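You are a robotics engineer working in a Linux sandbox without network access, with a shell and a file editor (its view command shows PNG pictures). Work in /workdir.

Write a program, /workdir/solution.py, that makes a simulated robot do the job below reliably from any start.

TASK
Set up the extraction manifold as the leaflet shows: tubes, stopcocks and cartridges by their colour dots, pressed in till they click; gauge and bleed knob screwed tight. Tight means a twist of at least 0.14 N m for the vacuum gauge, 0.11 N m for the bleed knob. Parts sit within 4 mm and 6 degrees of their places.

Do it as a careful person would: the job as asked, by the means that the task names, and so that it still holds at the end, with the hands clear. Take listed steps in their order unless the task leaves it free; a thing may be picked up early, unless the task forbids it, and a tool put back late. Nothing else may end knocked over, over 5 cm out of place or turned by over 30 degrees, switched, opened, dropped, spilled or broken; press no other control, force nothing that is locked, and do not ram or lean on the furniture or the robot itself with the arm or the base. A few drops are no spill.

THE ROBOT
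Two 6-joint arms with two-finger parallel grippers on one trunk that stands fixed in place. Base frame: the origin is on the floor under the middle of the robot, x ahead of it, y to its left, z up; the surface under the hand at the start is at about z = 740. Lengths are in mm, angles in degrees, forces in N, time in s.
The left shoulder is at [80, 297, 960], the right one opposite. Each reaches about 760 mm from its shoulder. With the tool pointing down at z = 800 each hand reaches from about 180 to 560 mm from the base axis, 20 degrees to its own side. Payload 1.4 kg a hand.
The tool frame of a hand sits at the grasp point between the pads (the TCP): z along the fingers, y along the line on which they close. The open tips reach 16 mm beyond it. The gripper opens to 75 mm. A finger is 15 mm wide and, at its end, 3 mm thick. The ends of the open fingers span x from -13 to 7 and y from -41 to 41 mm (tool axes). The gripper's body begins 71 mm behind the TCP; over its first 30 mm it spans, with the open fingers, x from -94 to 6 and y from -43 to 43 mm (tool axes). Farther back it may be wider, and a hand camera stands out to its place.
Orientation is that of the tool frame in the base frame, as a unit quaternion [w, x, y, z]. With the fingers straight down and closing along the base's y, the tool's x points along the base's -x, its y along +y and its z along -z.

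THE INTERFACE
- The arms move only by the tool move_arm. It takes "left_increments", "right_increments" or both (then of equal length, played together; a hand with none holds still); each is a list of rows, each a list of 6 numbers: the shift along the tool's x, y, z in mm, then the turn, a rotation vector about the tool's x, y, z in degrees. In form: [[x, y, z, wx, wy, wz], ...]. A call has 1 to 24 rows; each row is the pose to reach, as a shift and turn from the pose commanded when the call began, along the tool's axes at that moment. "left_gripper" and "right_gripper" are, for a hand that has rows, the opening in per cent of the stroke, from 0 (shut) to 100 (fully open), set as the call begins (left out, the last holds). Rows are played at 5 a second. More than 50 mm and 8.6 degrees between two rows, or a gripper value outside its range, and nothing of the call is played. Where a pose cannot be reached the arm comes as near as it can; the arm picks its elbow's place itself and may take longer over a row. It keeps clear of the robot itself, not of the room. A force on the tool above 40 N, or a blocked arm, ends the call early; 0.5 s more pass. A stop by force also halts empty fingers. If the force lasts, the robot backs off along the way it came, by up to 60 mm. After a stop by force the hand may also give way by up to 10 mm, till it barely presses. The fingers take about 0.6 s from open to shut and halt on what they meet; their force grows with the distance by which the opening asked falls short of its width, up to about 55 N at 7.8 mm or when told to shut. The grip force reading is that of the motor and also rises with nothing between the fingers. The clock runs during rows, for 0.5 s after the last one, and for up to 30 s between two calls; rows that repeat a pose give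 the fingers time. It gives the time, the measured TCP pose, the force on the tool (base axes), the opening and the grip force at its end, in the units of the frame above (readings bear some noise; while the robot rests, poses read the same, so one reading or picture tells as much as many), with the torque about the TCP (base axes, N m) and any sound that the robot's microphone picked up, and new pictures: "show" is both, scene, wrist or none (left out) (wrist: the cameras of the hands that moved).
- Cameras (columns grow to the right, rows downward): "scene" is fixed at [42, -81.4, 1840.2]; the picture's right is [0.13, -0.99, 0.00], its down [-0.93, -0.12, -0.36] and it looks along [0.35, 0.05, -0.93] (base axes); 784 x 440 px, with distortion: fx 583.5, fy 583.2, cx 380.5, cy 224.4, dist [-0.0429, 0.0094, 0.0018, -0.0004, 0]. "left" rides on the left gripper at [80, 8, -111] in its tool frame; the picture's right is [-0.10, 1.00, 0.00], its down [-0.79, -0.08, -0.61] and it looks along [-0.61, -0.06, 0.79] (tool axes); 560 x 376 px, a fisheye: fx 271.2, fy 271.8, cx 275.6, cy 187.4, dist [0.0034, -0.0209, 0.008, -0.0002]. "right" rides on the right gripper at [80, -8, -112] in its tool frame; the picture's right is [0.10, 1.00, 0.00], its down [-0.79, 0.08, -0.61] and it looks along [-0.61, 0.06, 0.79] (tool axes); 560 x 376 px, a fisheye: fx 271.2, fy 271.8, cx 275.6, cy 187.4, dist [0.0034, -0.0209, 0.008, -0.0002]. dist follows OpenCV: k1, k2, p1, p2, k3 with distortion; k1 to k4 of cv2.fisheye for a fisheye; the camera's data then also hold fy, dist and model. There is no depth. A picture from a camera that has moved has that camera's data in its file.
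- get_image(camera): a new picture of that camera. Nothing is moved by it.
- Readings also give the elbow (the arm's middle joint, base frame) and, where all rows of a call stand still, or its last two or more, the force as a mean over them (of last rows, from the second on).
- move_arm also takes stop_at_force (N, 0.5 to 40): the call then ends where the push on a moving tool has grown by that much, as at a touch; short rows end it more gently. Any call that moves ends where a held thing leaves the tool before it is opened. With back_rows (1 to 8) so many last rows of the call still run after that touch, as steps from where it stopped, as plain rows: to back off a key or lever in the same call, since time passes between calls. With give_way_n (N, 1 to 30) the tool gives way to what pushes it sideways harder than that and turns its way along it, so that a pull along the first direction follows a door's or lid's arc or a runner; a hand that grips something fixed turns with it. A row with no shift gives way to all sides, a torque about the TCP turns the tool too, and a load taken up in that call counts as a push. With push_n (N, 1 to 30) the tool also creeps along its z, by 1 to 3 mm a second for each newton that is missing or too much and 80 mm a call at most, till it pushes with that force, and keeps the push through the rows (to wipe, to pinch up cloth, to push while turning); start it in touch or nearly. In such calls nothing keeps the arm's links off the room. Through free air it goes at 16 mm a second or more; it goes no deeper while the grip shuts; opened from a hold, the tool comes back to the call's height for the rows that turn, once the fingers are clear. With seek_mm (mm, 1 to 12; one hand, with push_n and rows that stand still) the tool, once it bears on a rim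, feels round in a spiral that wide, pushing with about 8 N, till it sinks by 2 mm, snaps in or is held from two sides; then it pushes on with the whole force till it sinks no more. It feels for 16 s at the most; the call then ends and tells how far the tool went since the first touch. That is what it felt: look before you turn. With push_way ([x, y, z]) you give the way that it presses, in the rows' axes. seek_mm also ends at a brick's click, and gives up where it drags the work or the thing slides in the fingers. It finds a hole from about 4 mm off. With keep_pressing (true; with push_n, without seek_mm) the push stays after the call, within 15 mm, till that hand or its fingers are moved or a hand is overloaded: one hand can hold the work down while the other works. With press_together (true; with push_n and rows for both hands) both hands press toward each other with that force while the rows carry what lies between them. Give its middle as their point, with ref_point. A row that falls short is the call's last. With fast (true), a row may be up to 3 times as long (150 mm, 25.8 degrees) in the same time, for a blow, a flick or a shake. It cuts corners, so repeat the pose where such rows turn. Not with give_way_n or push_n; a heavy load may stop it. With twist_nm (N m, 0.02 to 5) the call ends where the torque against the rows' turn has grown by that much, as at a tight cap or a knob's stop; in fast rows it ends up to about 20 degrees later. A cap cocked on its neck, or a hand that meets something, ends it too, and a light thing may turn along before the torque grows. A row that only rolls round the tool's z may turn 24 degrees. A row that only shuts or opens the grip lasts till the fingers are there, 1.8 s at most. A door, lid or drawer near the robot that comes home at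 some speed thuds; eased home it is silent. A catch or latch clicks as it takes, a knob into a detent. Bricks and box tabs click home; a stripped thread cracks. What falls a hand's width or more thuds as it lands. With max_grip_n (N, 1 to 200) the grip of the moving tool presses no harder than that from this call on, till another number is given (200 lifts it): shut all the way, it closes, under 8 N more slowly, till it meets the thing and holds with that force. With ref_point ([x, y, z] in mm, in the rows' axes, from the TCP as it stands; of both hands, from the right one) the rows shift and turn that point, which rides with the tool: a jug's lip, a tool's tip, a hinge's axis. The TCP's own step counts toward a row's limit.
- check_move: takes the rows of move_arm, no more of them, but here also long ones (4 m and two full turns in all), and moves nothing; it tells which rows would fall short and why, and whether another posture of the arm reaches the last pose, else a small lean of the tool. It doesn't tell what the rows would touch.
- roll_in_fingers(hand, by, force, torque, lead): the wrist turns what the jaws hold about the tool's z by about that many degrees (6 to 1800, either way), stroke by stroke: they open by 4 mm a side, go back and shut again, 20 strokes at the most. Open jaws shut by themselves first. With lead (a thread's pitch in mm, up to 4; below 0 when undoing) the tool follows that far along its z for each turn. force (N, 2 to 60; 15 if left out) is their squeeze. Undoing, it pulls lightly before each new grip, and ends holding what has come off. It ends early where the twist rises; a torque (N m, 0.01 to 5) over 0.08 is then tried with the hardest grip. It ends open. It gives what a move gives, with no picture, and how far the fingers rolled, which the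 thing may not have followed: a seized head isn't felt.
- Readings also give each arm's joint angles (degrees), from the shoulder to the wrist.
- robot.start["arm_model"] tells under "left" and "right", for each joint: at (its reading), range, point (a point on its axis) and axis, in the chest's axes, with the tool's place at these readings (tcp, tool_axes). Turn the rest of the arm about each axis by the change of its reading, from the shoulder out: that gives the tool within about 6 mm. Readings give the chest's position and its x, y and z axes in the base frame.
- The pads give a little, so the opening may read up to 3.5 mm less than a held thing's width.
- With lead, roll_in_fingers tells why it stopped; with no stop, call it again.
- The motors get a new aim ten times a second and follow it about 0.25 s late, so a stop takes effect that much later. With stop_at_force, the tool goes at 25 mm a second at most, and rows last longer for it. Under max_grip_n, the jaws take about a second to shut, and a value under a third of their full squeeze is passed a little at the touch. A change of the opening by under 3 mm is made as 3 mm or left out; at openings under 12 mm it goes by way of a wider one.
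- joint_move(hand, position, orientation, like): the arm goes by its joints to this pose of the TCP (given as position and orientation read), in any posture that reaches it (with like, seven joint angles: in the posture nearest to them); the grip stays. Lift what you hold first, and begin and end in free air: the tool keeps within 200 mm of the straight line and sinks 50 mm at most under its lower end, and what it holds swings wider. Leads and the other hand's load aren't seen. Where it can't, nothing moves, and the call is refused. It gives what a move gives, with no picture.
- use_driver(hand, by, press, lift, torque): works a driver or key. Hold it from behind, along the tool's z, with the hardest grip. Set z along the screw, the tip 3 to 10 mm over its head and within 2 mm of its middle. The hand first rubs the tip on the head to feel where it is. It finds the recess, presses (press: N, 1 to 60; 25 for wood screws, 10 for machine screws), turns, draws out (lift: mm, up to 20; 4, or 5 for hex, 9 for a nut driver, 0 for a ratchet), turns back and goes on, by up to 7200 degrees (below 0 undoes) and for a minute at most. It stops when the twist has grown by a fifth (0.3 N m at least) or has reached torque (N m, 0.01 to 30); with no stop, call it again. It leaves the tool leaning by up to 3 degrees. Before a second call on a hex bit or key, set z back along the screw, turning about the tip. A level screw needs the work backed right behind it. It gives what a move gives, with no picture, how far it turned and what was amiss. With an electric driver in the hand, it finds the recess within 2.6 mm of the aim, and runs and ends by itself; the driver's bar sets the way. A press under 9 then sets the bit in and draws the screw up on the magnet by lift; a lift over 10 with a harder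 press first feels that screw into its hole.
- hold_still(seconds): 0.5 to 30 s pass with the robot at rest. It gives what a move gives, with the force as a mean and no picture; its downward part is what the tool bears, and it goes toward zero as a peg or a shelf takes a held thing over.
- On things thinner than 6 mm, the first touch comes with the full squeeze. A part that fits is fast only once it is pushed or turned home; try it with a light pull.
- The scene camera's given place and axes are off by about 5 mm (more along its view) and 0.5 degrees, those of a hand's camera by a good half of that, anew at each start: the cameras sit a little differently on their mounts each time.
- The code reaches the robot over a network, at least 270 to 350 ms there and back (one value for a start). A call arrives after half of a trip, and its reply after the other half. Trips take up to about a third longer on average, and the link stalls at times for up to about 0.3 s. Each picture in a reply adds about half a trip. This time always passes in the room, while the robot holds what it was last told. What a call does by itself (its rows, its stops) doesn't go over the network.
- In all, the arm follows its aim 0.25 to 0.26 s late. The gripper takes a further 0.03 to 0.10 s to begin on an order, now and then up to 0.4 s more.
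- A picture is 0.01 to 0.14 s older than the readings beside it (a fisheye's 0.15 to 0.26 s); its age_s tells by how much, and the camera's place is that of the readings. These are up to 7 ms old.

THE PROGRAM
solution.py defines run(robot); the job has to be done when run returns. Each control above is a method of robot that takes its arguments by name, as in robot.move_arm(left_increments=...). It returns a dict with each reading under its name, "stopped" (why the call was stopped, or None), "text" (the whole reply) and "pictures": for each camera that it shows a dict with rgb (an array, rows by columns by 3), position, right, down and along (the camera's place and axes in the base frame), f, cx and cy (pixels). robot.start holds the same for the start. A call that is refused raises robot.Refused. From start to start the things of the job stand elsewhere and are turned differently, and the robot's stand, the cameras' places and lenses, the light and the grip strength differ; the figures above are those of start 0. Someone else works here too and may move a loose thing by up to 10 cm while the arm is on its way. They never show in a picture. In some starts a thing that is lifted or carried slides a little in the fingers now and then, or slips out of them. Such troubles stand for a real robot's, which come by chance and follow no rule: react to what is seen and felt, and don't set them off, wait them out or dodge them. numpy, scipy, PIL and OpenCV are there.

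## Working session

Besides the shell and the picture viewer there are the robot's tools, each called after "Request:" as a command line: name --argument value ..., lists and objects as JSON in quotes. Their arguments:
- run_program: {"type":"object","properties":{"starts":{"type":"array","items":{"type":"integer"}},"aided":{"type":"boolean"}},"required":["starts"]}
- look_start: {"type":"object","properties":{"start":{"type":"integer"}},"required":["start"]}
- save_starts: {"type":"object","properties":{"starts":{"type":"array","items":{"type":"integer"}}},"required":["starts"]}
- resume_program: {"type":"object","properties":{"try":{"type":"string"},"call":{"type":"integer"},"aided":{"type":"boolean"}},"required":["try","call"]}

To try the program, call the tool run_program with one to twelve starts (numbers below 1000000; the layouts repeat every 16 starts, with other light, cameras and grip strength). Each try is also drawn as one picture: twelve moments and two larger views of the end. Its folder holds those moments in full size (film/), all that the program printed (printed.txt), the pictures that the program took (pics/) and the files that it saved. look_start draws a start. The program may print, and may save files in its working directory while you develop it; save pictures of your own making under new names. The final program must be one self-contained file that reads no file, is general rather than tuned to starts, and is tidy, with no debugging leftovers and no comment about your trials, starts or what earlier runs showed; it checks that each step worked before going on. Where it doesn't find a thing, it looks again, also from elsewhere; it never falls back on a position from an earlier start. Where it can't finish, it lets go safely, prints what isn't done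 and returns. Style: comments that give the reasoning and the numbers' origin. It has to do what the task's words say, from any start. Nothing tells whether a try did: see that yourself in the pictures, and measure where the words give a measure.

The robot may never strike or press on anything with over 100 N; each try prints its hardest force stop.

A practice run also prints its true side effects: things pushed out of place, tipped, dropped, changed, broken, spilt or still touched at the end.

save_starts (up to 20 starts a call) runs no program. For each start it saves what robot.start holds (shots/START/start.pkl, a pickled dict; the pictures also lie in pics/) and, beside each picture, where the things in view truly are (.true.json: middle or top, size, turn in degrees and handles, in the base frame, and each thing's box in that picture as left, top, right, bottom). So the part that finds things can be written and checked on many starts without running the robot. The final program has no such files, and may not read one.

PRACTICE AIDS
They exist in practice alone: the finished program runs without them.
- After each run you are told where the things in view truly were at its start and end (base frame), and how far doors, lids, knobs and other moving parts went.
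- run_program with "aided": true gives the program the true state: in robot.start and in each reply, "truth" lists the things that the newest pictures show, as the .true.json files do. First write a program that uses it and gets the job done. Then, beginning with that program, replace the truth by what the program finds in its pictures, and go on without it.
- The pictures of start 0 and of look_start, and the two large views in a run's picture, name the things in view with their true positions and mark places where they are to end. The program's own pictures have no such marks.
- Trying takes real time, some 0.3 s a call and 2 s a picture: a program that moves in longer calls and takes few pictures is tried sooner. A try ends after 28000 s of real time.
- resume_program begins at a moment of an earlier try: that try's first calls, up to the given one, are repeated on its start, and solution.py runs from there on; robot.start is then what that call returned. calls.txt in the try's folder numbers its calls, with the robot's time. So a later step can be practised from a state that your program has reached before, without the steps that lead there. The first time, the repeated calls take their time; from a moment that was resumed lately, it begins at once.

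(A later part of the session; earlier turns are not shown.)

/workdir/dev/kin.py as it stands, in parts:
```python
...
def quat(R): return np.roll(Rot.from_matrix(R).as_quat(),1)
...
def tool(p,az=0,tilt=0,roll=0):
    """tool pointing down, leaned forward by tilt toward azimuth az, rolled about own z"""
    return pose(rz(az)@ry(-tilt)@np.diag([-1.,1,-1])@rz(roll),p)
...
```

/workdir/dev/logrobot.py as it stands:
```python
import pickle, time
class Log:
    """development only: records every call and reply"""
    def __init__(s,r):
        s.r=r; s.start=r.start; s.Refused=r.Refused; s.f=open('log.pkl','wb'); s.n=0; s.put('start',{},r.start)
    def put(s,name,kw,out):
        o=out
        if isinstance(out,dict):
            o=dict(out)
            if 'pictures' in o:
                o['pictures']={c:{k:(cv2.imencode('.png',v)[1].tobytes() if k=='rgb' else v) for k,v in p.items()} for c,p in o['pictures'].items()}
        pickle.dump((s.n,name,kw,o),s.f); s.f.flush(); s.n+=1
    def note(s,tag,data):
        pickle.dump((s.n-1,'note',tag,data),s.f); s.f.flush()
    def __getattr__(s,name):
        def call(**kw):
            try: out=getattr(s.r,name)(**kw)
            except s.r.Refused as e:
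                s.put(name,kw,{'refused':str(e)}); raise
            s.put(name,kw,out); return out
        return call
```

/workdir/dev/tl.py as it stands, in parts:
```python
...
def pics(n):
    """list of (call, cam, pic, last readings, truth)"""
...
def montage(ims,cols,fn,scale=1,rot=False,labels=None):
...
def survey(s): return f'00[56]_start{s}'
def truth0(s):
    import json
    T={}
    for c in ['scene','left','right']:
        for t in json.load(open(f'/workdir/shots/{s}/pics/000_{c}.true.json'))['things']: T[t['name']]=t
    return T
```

View /workdir/v/a.png

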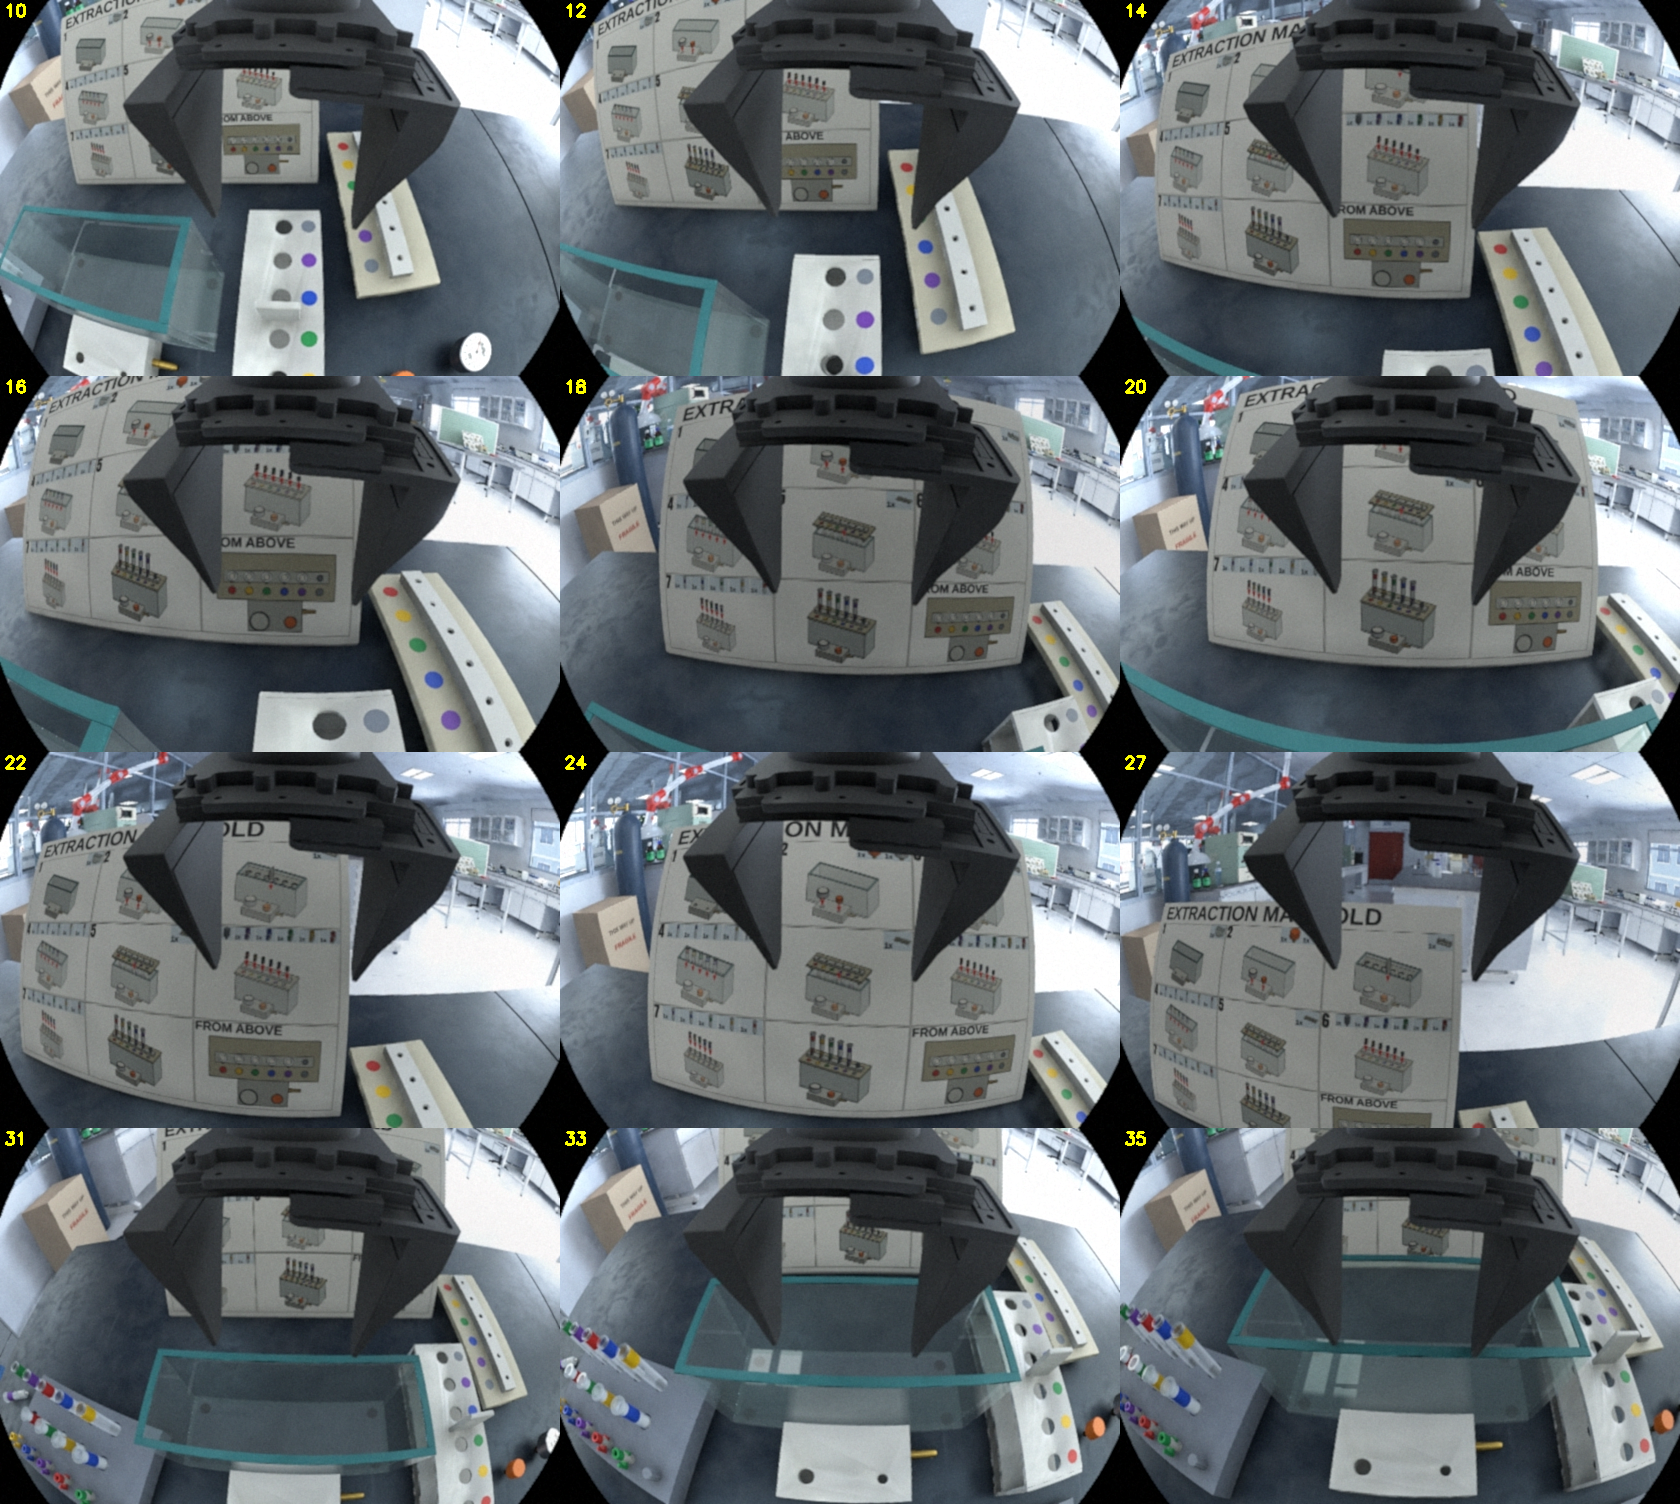

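View /workdir/v/b.png

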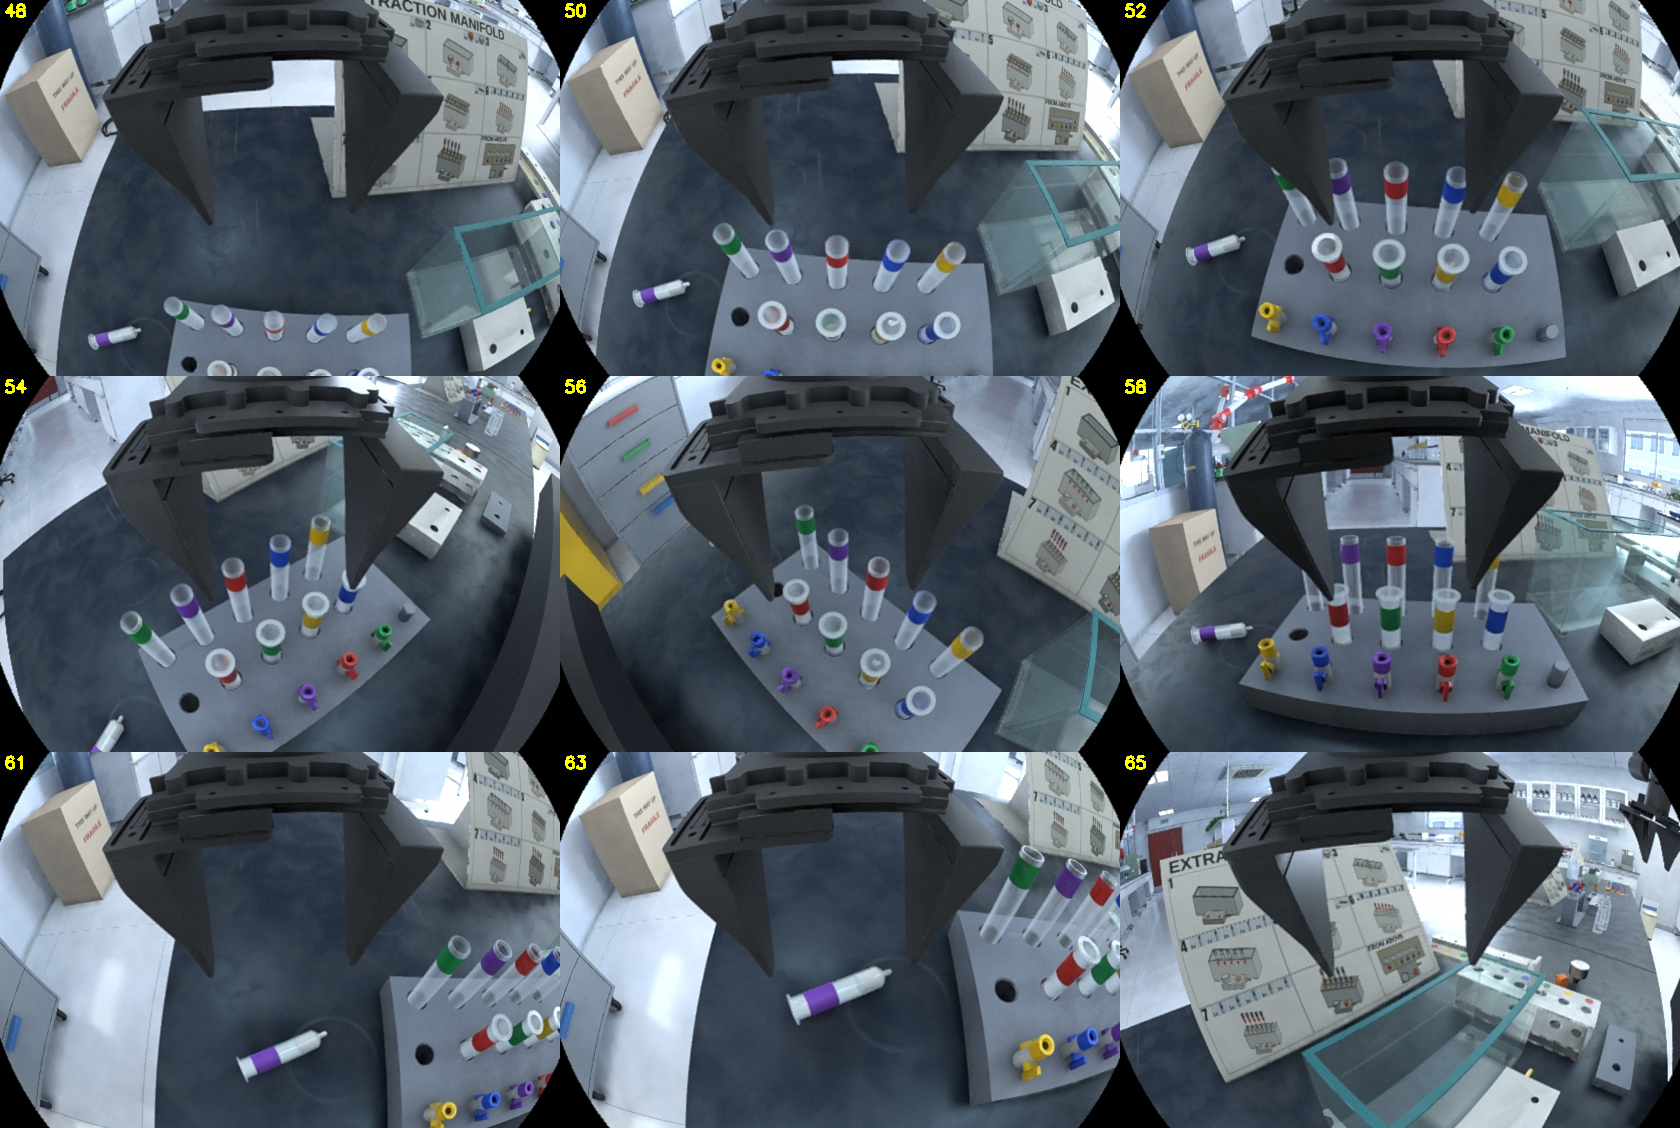

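View /workdir/v/c.png

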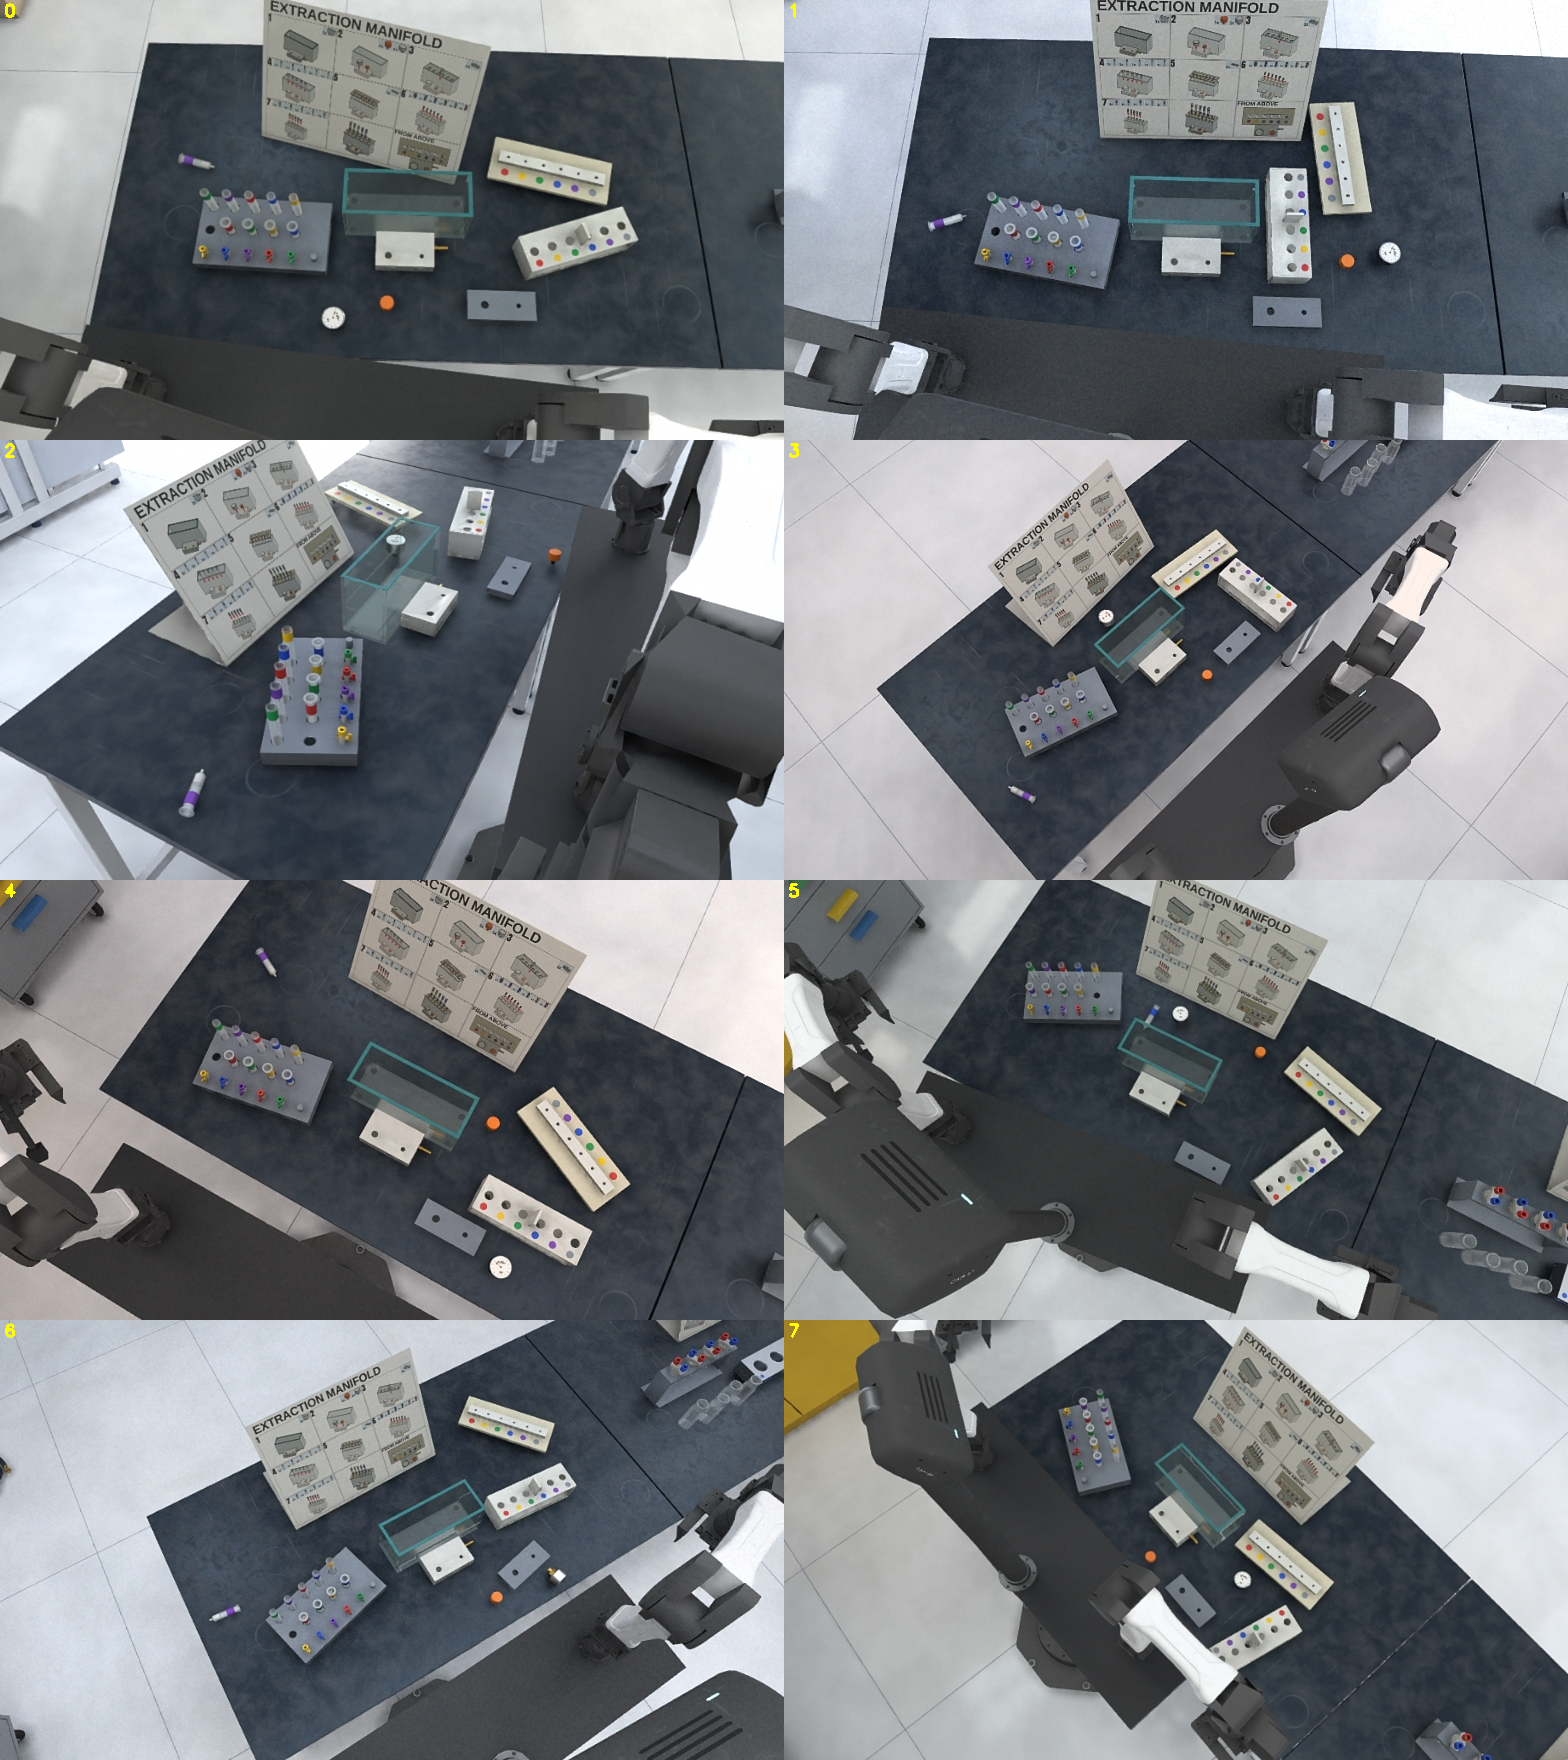

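```bash
cd /workdir/dev; python3 -c "
from tl import *
ims=[]
for s in range(8,16):
    p=[p for p in pics(survey(s)) if p[1]=='scene'][-1]; ims.append(p[2]['rgb'])
montage(ims,2,'c',1,False,list(range(8,16)))
P=[p for p in pics(4) if p[0]>0 and p[1]!='scene']
R=[p for p in P if p[1]=='right']
montage([p[2]['rgb'] for p in R[14:20]],3,'a',1,True,[p[0] for p in R[14:20]])
for s in range(16):
    T=truth0(s); print(s,[(T[k]['centre'][:2],T[k]['yaw']) if k in T else None for k in ['manifold rack','manifold lid','purple stopcock']])
"
```

```text
0 [([443.0, -416.0], -66.0), ([598.0, -369.0], -98.0), ([340.0, 203.0], -87.0)]
1 [([404.0, -276.0], 4.0), ([564.0, -378.0], -172.0), ([279.0, 212.0], -95.0)]
2 [([392.0, -434.0], -84.0), ([640.0, -442.0], 157.0), ([439.0, 185.0], -70.0)]
3 [([409.0, -432.0], 2.0), ([599.0, -384.0], -95.0), ([491.0, 208.0], -107.0)]
4 [([405.0, -302.0], -91.0), ([579.0, -323.0], 62.0), ([367.0, 320.0], -81.0)]
5 [([279.0, -475.0], -33.0), ([500.0, -504.0], -112.0), ([446.0, 220.0], -70.0)]
6 [([433.0, -443.0], -96.0), ([640.0, -530.0], -144.0), ([409.0, 138.0], -77.0)]
7 [([265.0, -474.0], 167.0), ([463.0, -386.0], -85.0), ([287.0, 230.0], -117.0)]
8 [([543.0, -366.0], 174.0), ([561.0, -587.0], 163.0), ([463.0, 152.0], -90.0)]
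9 [([408.0, -457.0], -163.0), ([651.0, -383.0], -93.0), ([329.0, 178.0], -94.0)]
10 [([459.0, -393.0], -92.0), ([595.0, -300.0], -109.0), ([422.0, 304.0], -84.0)]
11 [([574.0, -339.0], -90.0), ([704.0, -312.0], 100.0), ([449.0, 277.0], -96.0)]
12 [([441.0, -376.0], -81.0), ([606.0, -191.0], 98.0), ([433.0, 166.0], -64.0)]
13 [([407.0, -270.0], -80.0), ([566.0, -225.0], -110.0), ([361.0, 360.0], -88.0)]
14 [([469.0, -501.0], -71.0), ([687.0, -449.0], 46.0), ([446.0, 220.0], -88.0)]
15 [([344.0, -433.0], 95.0), ([517.0, -518.0], 87.0), ([251.0, 176.0], -122.0)]
```

View /workdir/v/c.png

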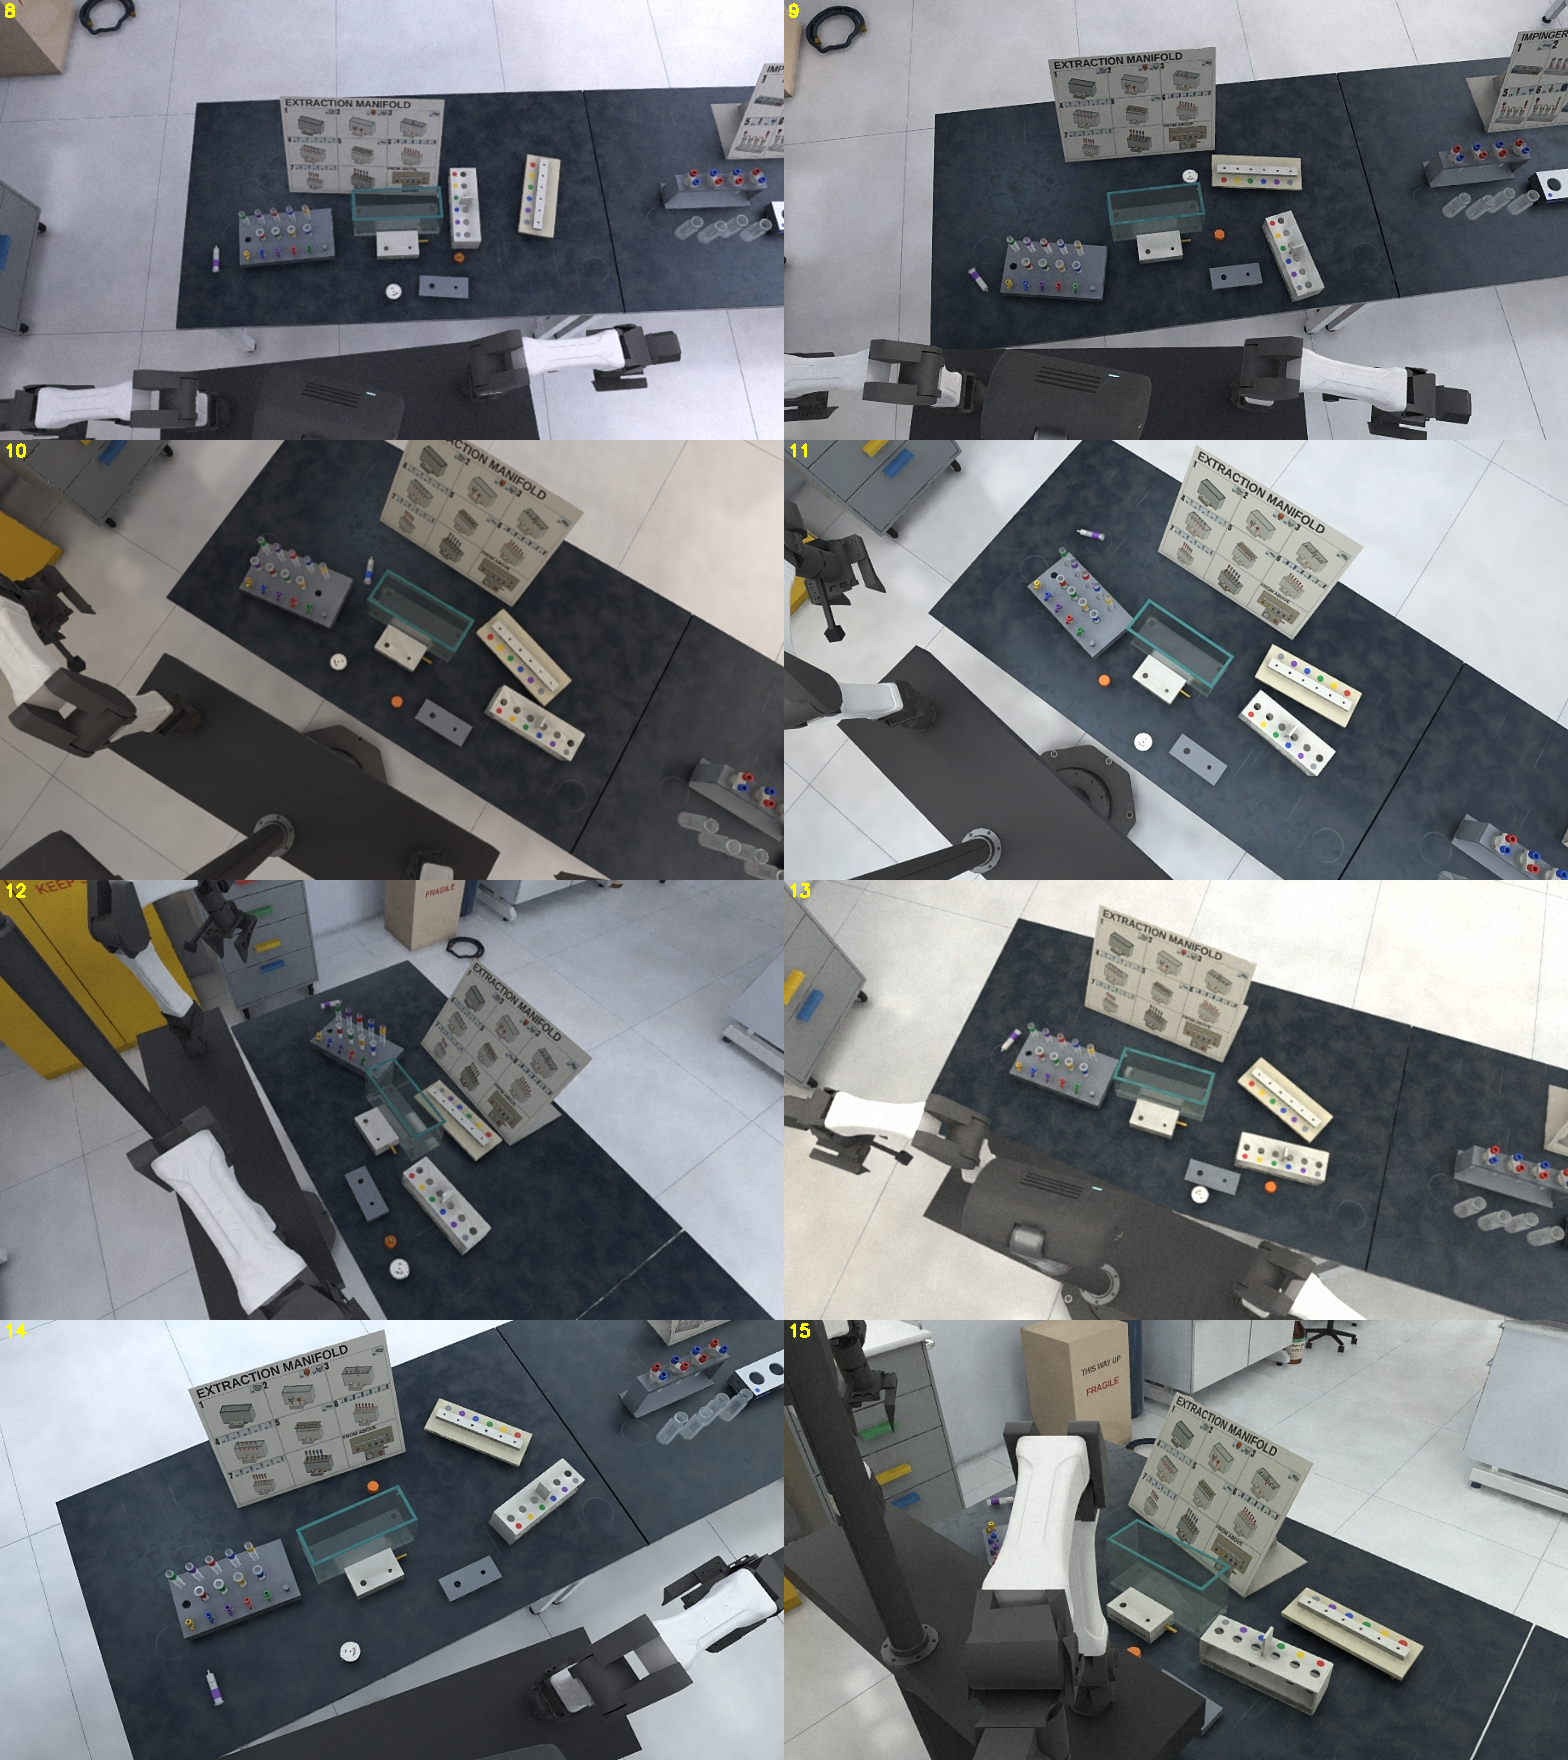

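View /workdir/v/a.png

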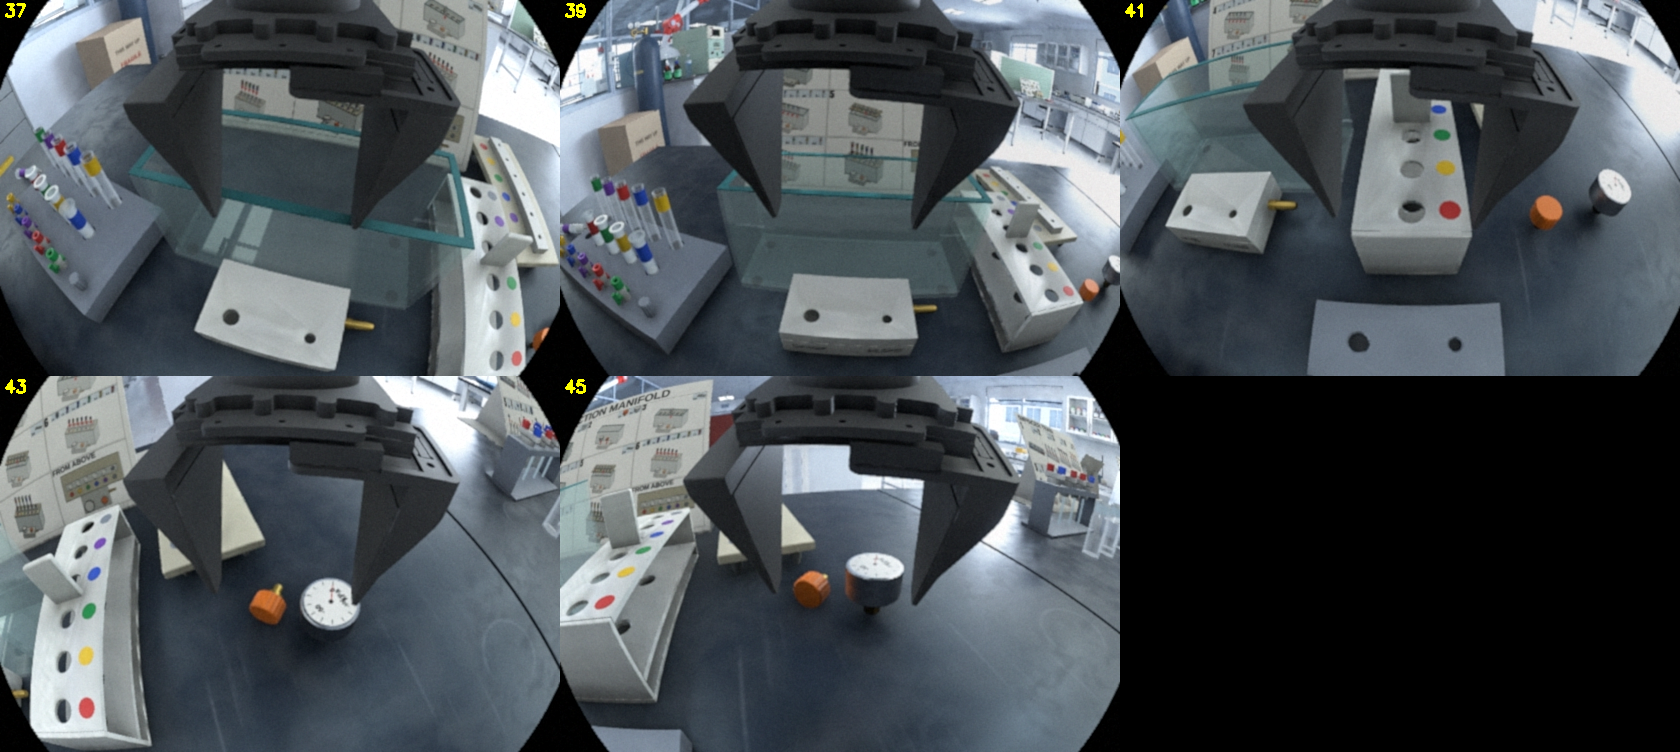

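```bash
cd /workdir/dev; python3 -c "
from tl import *
P={p[0]:p for p in pics(4) if p[0]>0}
def crop(i,x0,y0,w,h,s):
    im=P[i][2]['rgb'][::-1,::-1][y0:y0+h,x0:x0+w]
    return cv2.resize(im,None,fx=s,fy=s,interpolation=cv2.INTER_CUBIC)
montage([crop(58,110,140,190,210,4),crop(58,290,140,190,210,4),crop(63,210,190,130,100,6),crop(63,430,240,130,120,6)],2,'a')
montage([crop(45,215,155,150,110,5),crop(43,230,180,150,110,5),crop(41,390,150,150,110,5),crop(52,300,260,150,110,5)],2,'b')
"
```

```text
(no output)
```

View /workdir/v/a.png

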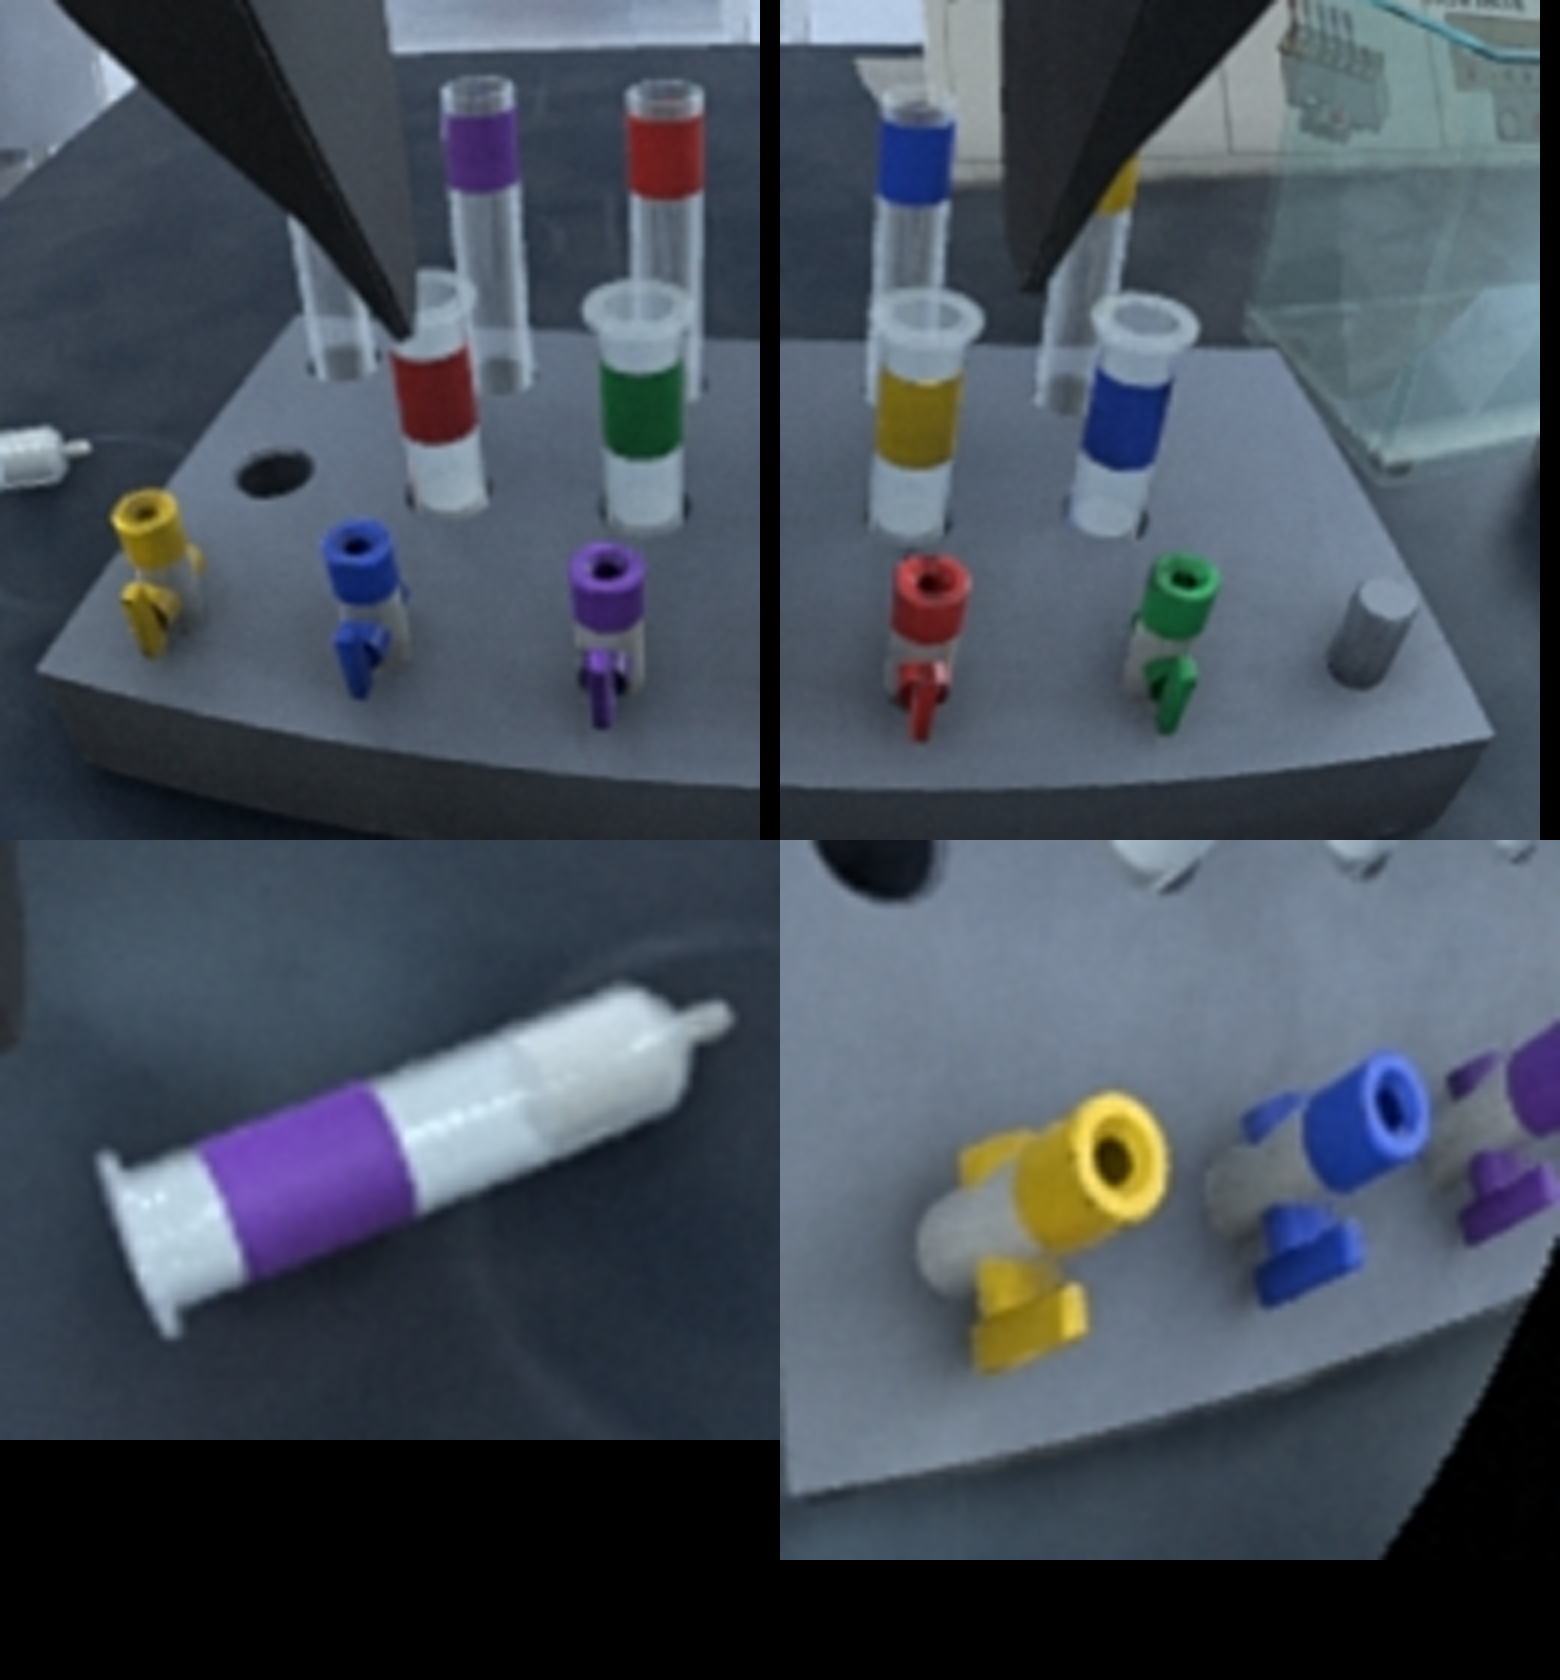

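View /workdir/v/b.png

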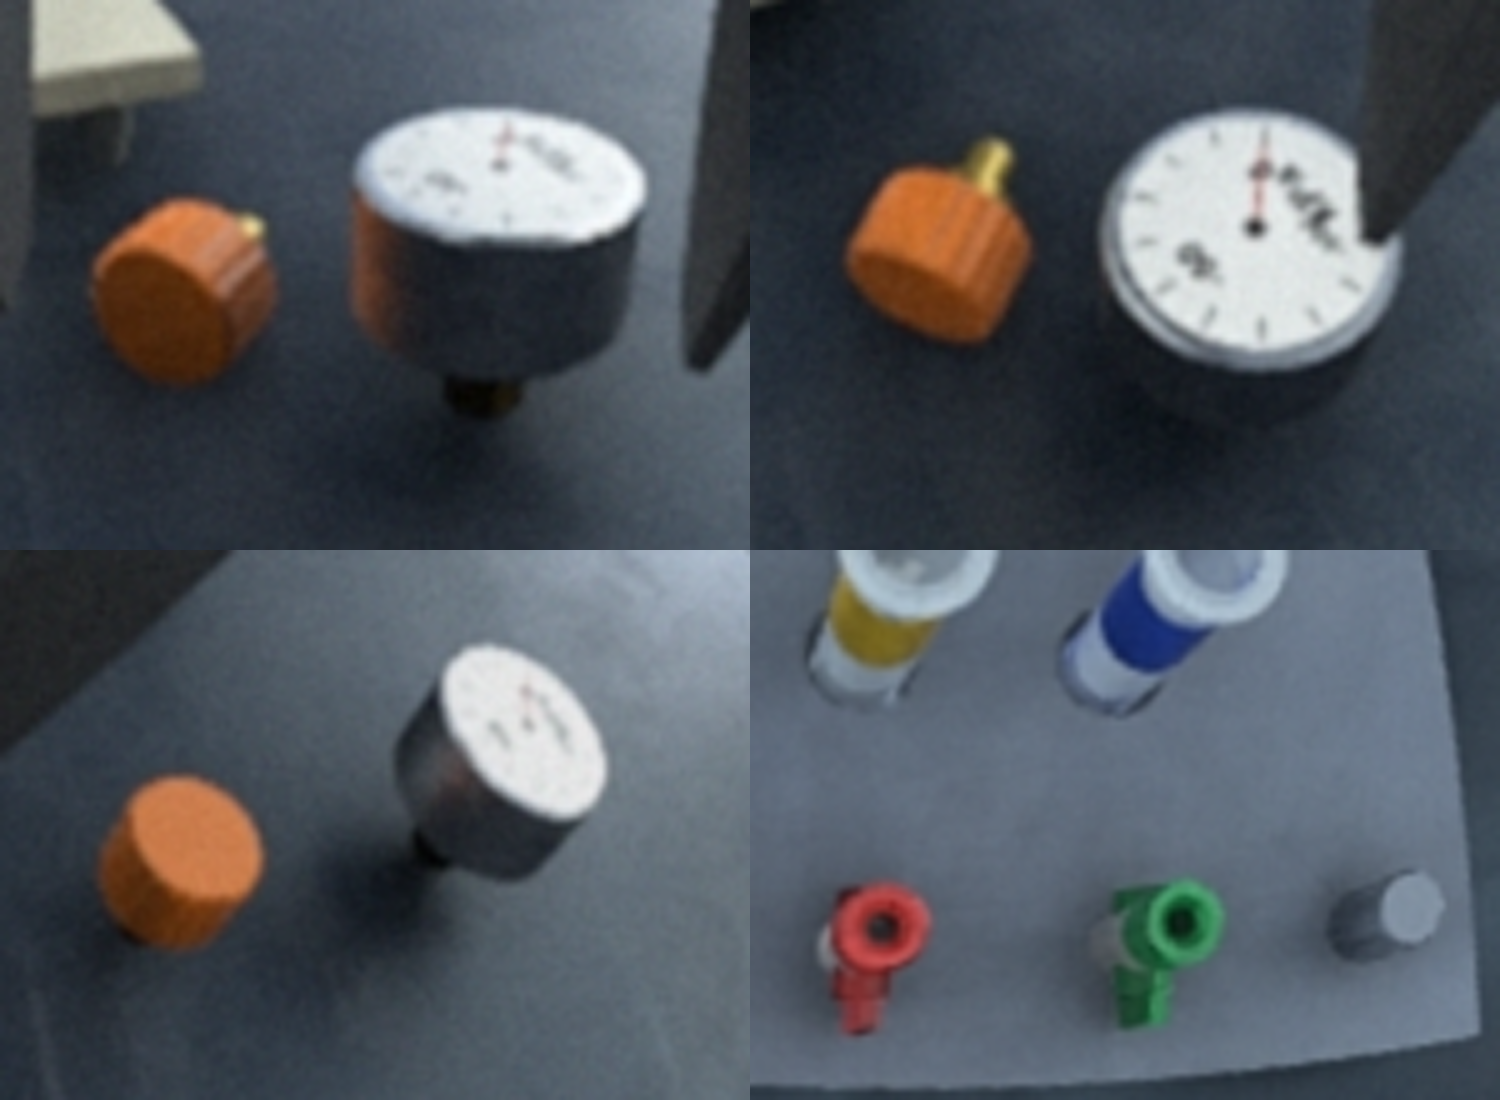

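```bash
cd /workdir/dev; cat > ex4.py <<'E'
def run(robot):
    robot=Log(robot)
    def go(h,T):
        try: r=robot.joint_move(hand=h,position=T[:3,3].tolist(),orientation=quat(T[:3,:3]).tolist())
        except robot.Refused as e:
            print('refused',T[:3,3],str(e)[:100]); return
        return r
    def grip(h,g): robot.move_arm(**{h+'_increments':[[0]*6]*3,h+'_gripper':g})
    go('right',tool([300,-250,1000]))
    go('left',tool([330,130,985],-90,50))
    for az,y in [(0,-10),(90,-40),(45,-20),(-45,-40)]:
        if go('right',tool([330,y,940],az,0)):
            robot.get_image(camera='left')
            if az in (90,0):
                grip('right',25); robot.get_image(camera='left'); grip('right',100)
    go('right',tool([300,-300,1000]))
    go('left',tool([300,300,1000]))
    for h in ('left','right'):
        for g in (100,60,30,15,0):
            grip(h,g); robot.get_image(camera=h)
E
cat kin.py logrobot.py ex4.py > ../solution.py
```

```text
(no output)
```

Request:
run_program --starts '[1]' --aided true

```text
start 1: the program ran to its end; ended at 42 s after 38 calls; force stops 0; side effects: none; picture: runs/008_start1/film.png
truly, at the start (base frame, mm): manifold rack middle [404.0, -276.0, 794.0], turned 4.0 degrees; manifold lid middle [564.0, -378.0, 761.0], turned -172.0 degrees; red collection tube middle [377.0, 203.0, 794.0], turned -95.0 degrees; yellow collection tube middle [369.0, 119.0, 794.0], turned -95.0 degrees; green collection tube middle [385.0, 286.0, 794.0], turned -95.0 degrees; blue collection tube middle [373.0, 161.0, 794.0], turned -95.0 degrees; purple collection tube middle [381.0, 245.0, 794.0], turned -95.0 degrees; red stopcock middle [275.0, 170.0, 779.0], turned -95.0 degrees; red extraction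 cartridge middle [334.0, 249.0, 781.0], turned -95.0 degrees; yellow stopcock middle [287.0, 296.0, 779.0], turned -95.0 degrees; yellow extraction cartridge middle [326.0, 166.0, 781.0], turned -95.0 degrees; green stopcock middle [271.0, 129.0, 779.0], turned -95.0 degrees; green extraction cartridge middle [330.0, 207.0, 781.0], turned -95.0 degrees; blue stopcock middle [283.0, 254.0, 779.0], turned -95.0 degrees; blue extraction cartridge middle [322.0, 124.0, 781.0], turned -95.0 degrees; purple stopcock middle [279.0, 212.0, 779.0], turned -95.0 degrees
truly, at the end (base frame, mm): manifold rack middle [404.0, -276.0, 794.0], turned 4.0 degrees; manifold lid middle [564.0, -378.0, 761.0], turned -172.0 degrees; red collection tube middle [377.0, 203.0, 794.0], turned -95.0 degrees; yellow collection tube middle [369.0, 119.0, 794.0], turned -95.0 degrees; green collection tube middle [385.0, 286.0, 794.0], turned -95.0 degrees; blue collection tube middle [373.0, 161.0, 794.0], turned -95.0 degrees; purple collection tube middle [381.0, 245.0, 794.0], turned -95.0 degrees; red stopcock middle [275.0, 170.0, 779.0], turned -95.0 degrees; red extraction cartridge middle [334.0, 249.0, 781.0], turned -95.0 degrees; yellow stopcock middle [287.0, 296.0, 779.0], turned -95.0 degrees; yellow extraction cartridge middle [326.0, 166.0, 781.0], turned -95.0 degrees; green stopcock middle [271.0, 129.0, 779.0], turned -95.0 degrees; green extraction cartridge middle [330.0, 207.0, 781.0], turned -95.0 degrees; blue stopcock middle [283.0, 254.0, 779.0], turned -95.0 degrees; blue extraction cartridge middle [322.0, 124.0, 781.0], turned -95.0 degrees; purple stopcock middle [279.0, 212.0, 779.0], turned -95.0 degrees
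```

```bash
cd /workdir/dev; python3 -c "
from tl import *
P=[p for p in pics(8) if p[0]>0]
montage([p[2]['rgb'] for p in P[:6]],3,'a',1,True,[p[0] for p in P[:6]])
"
```

```text
(no output)
```

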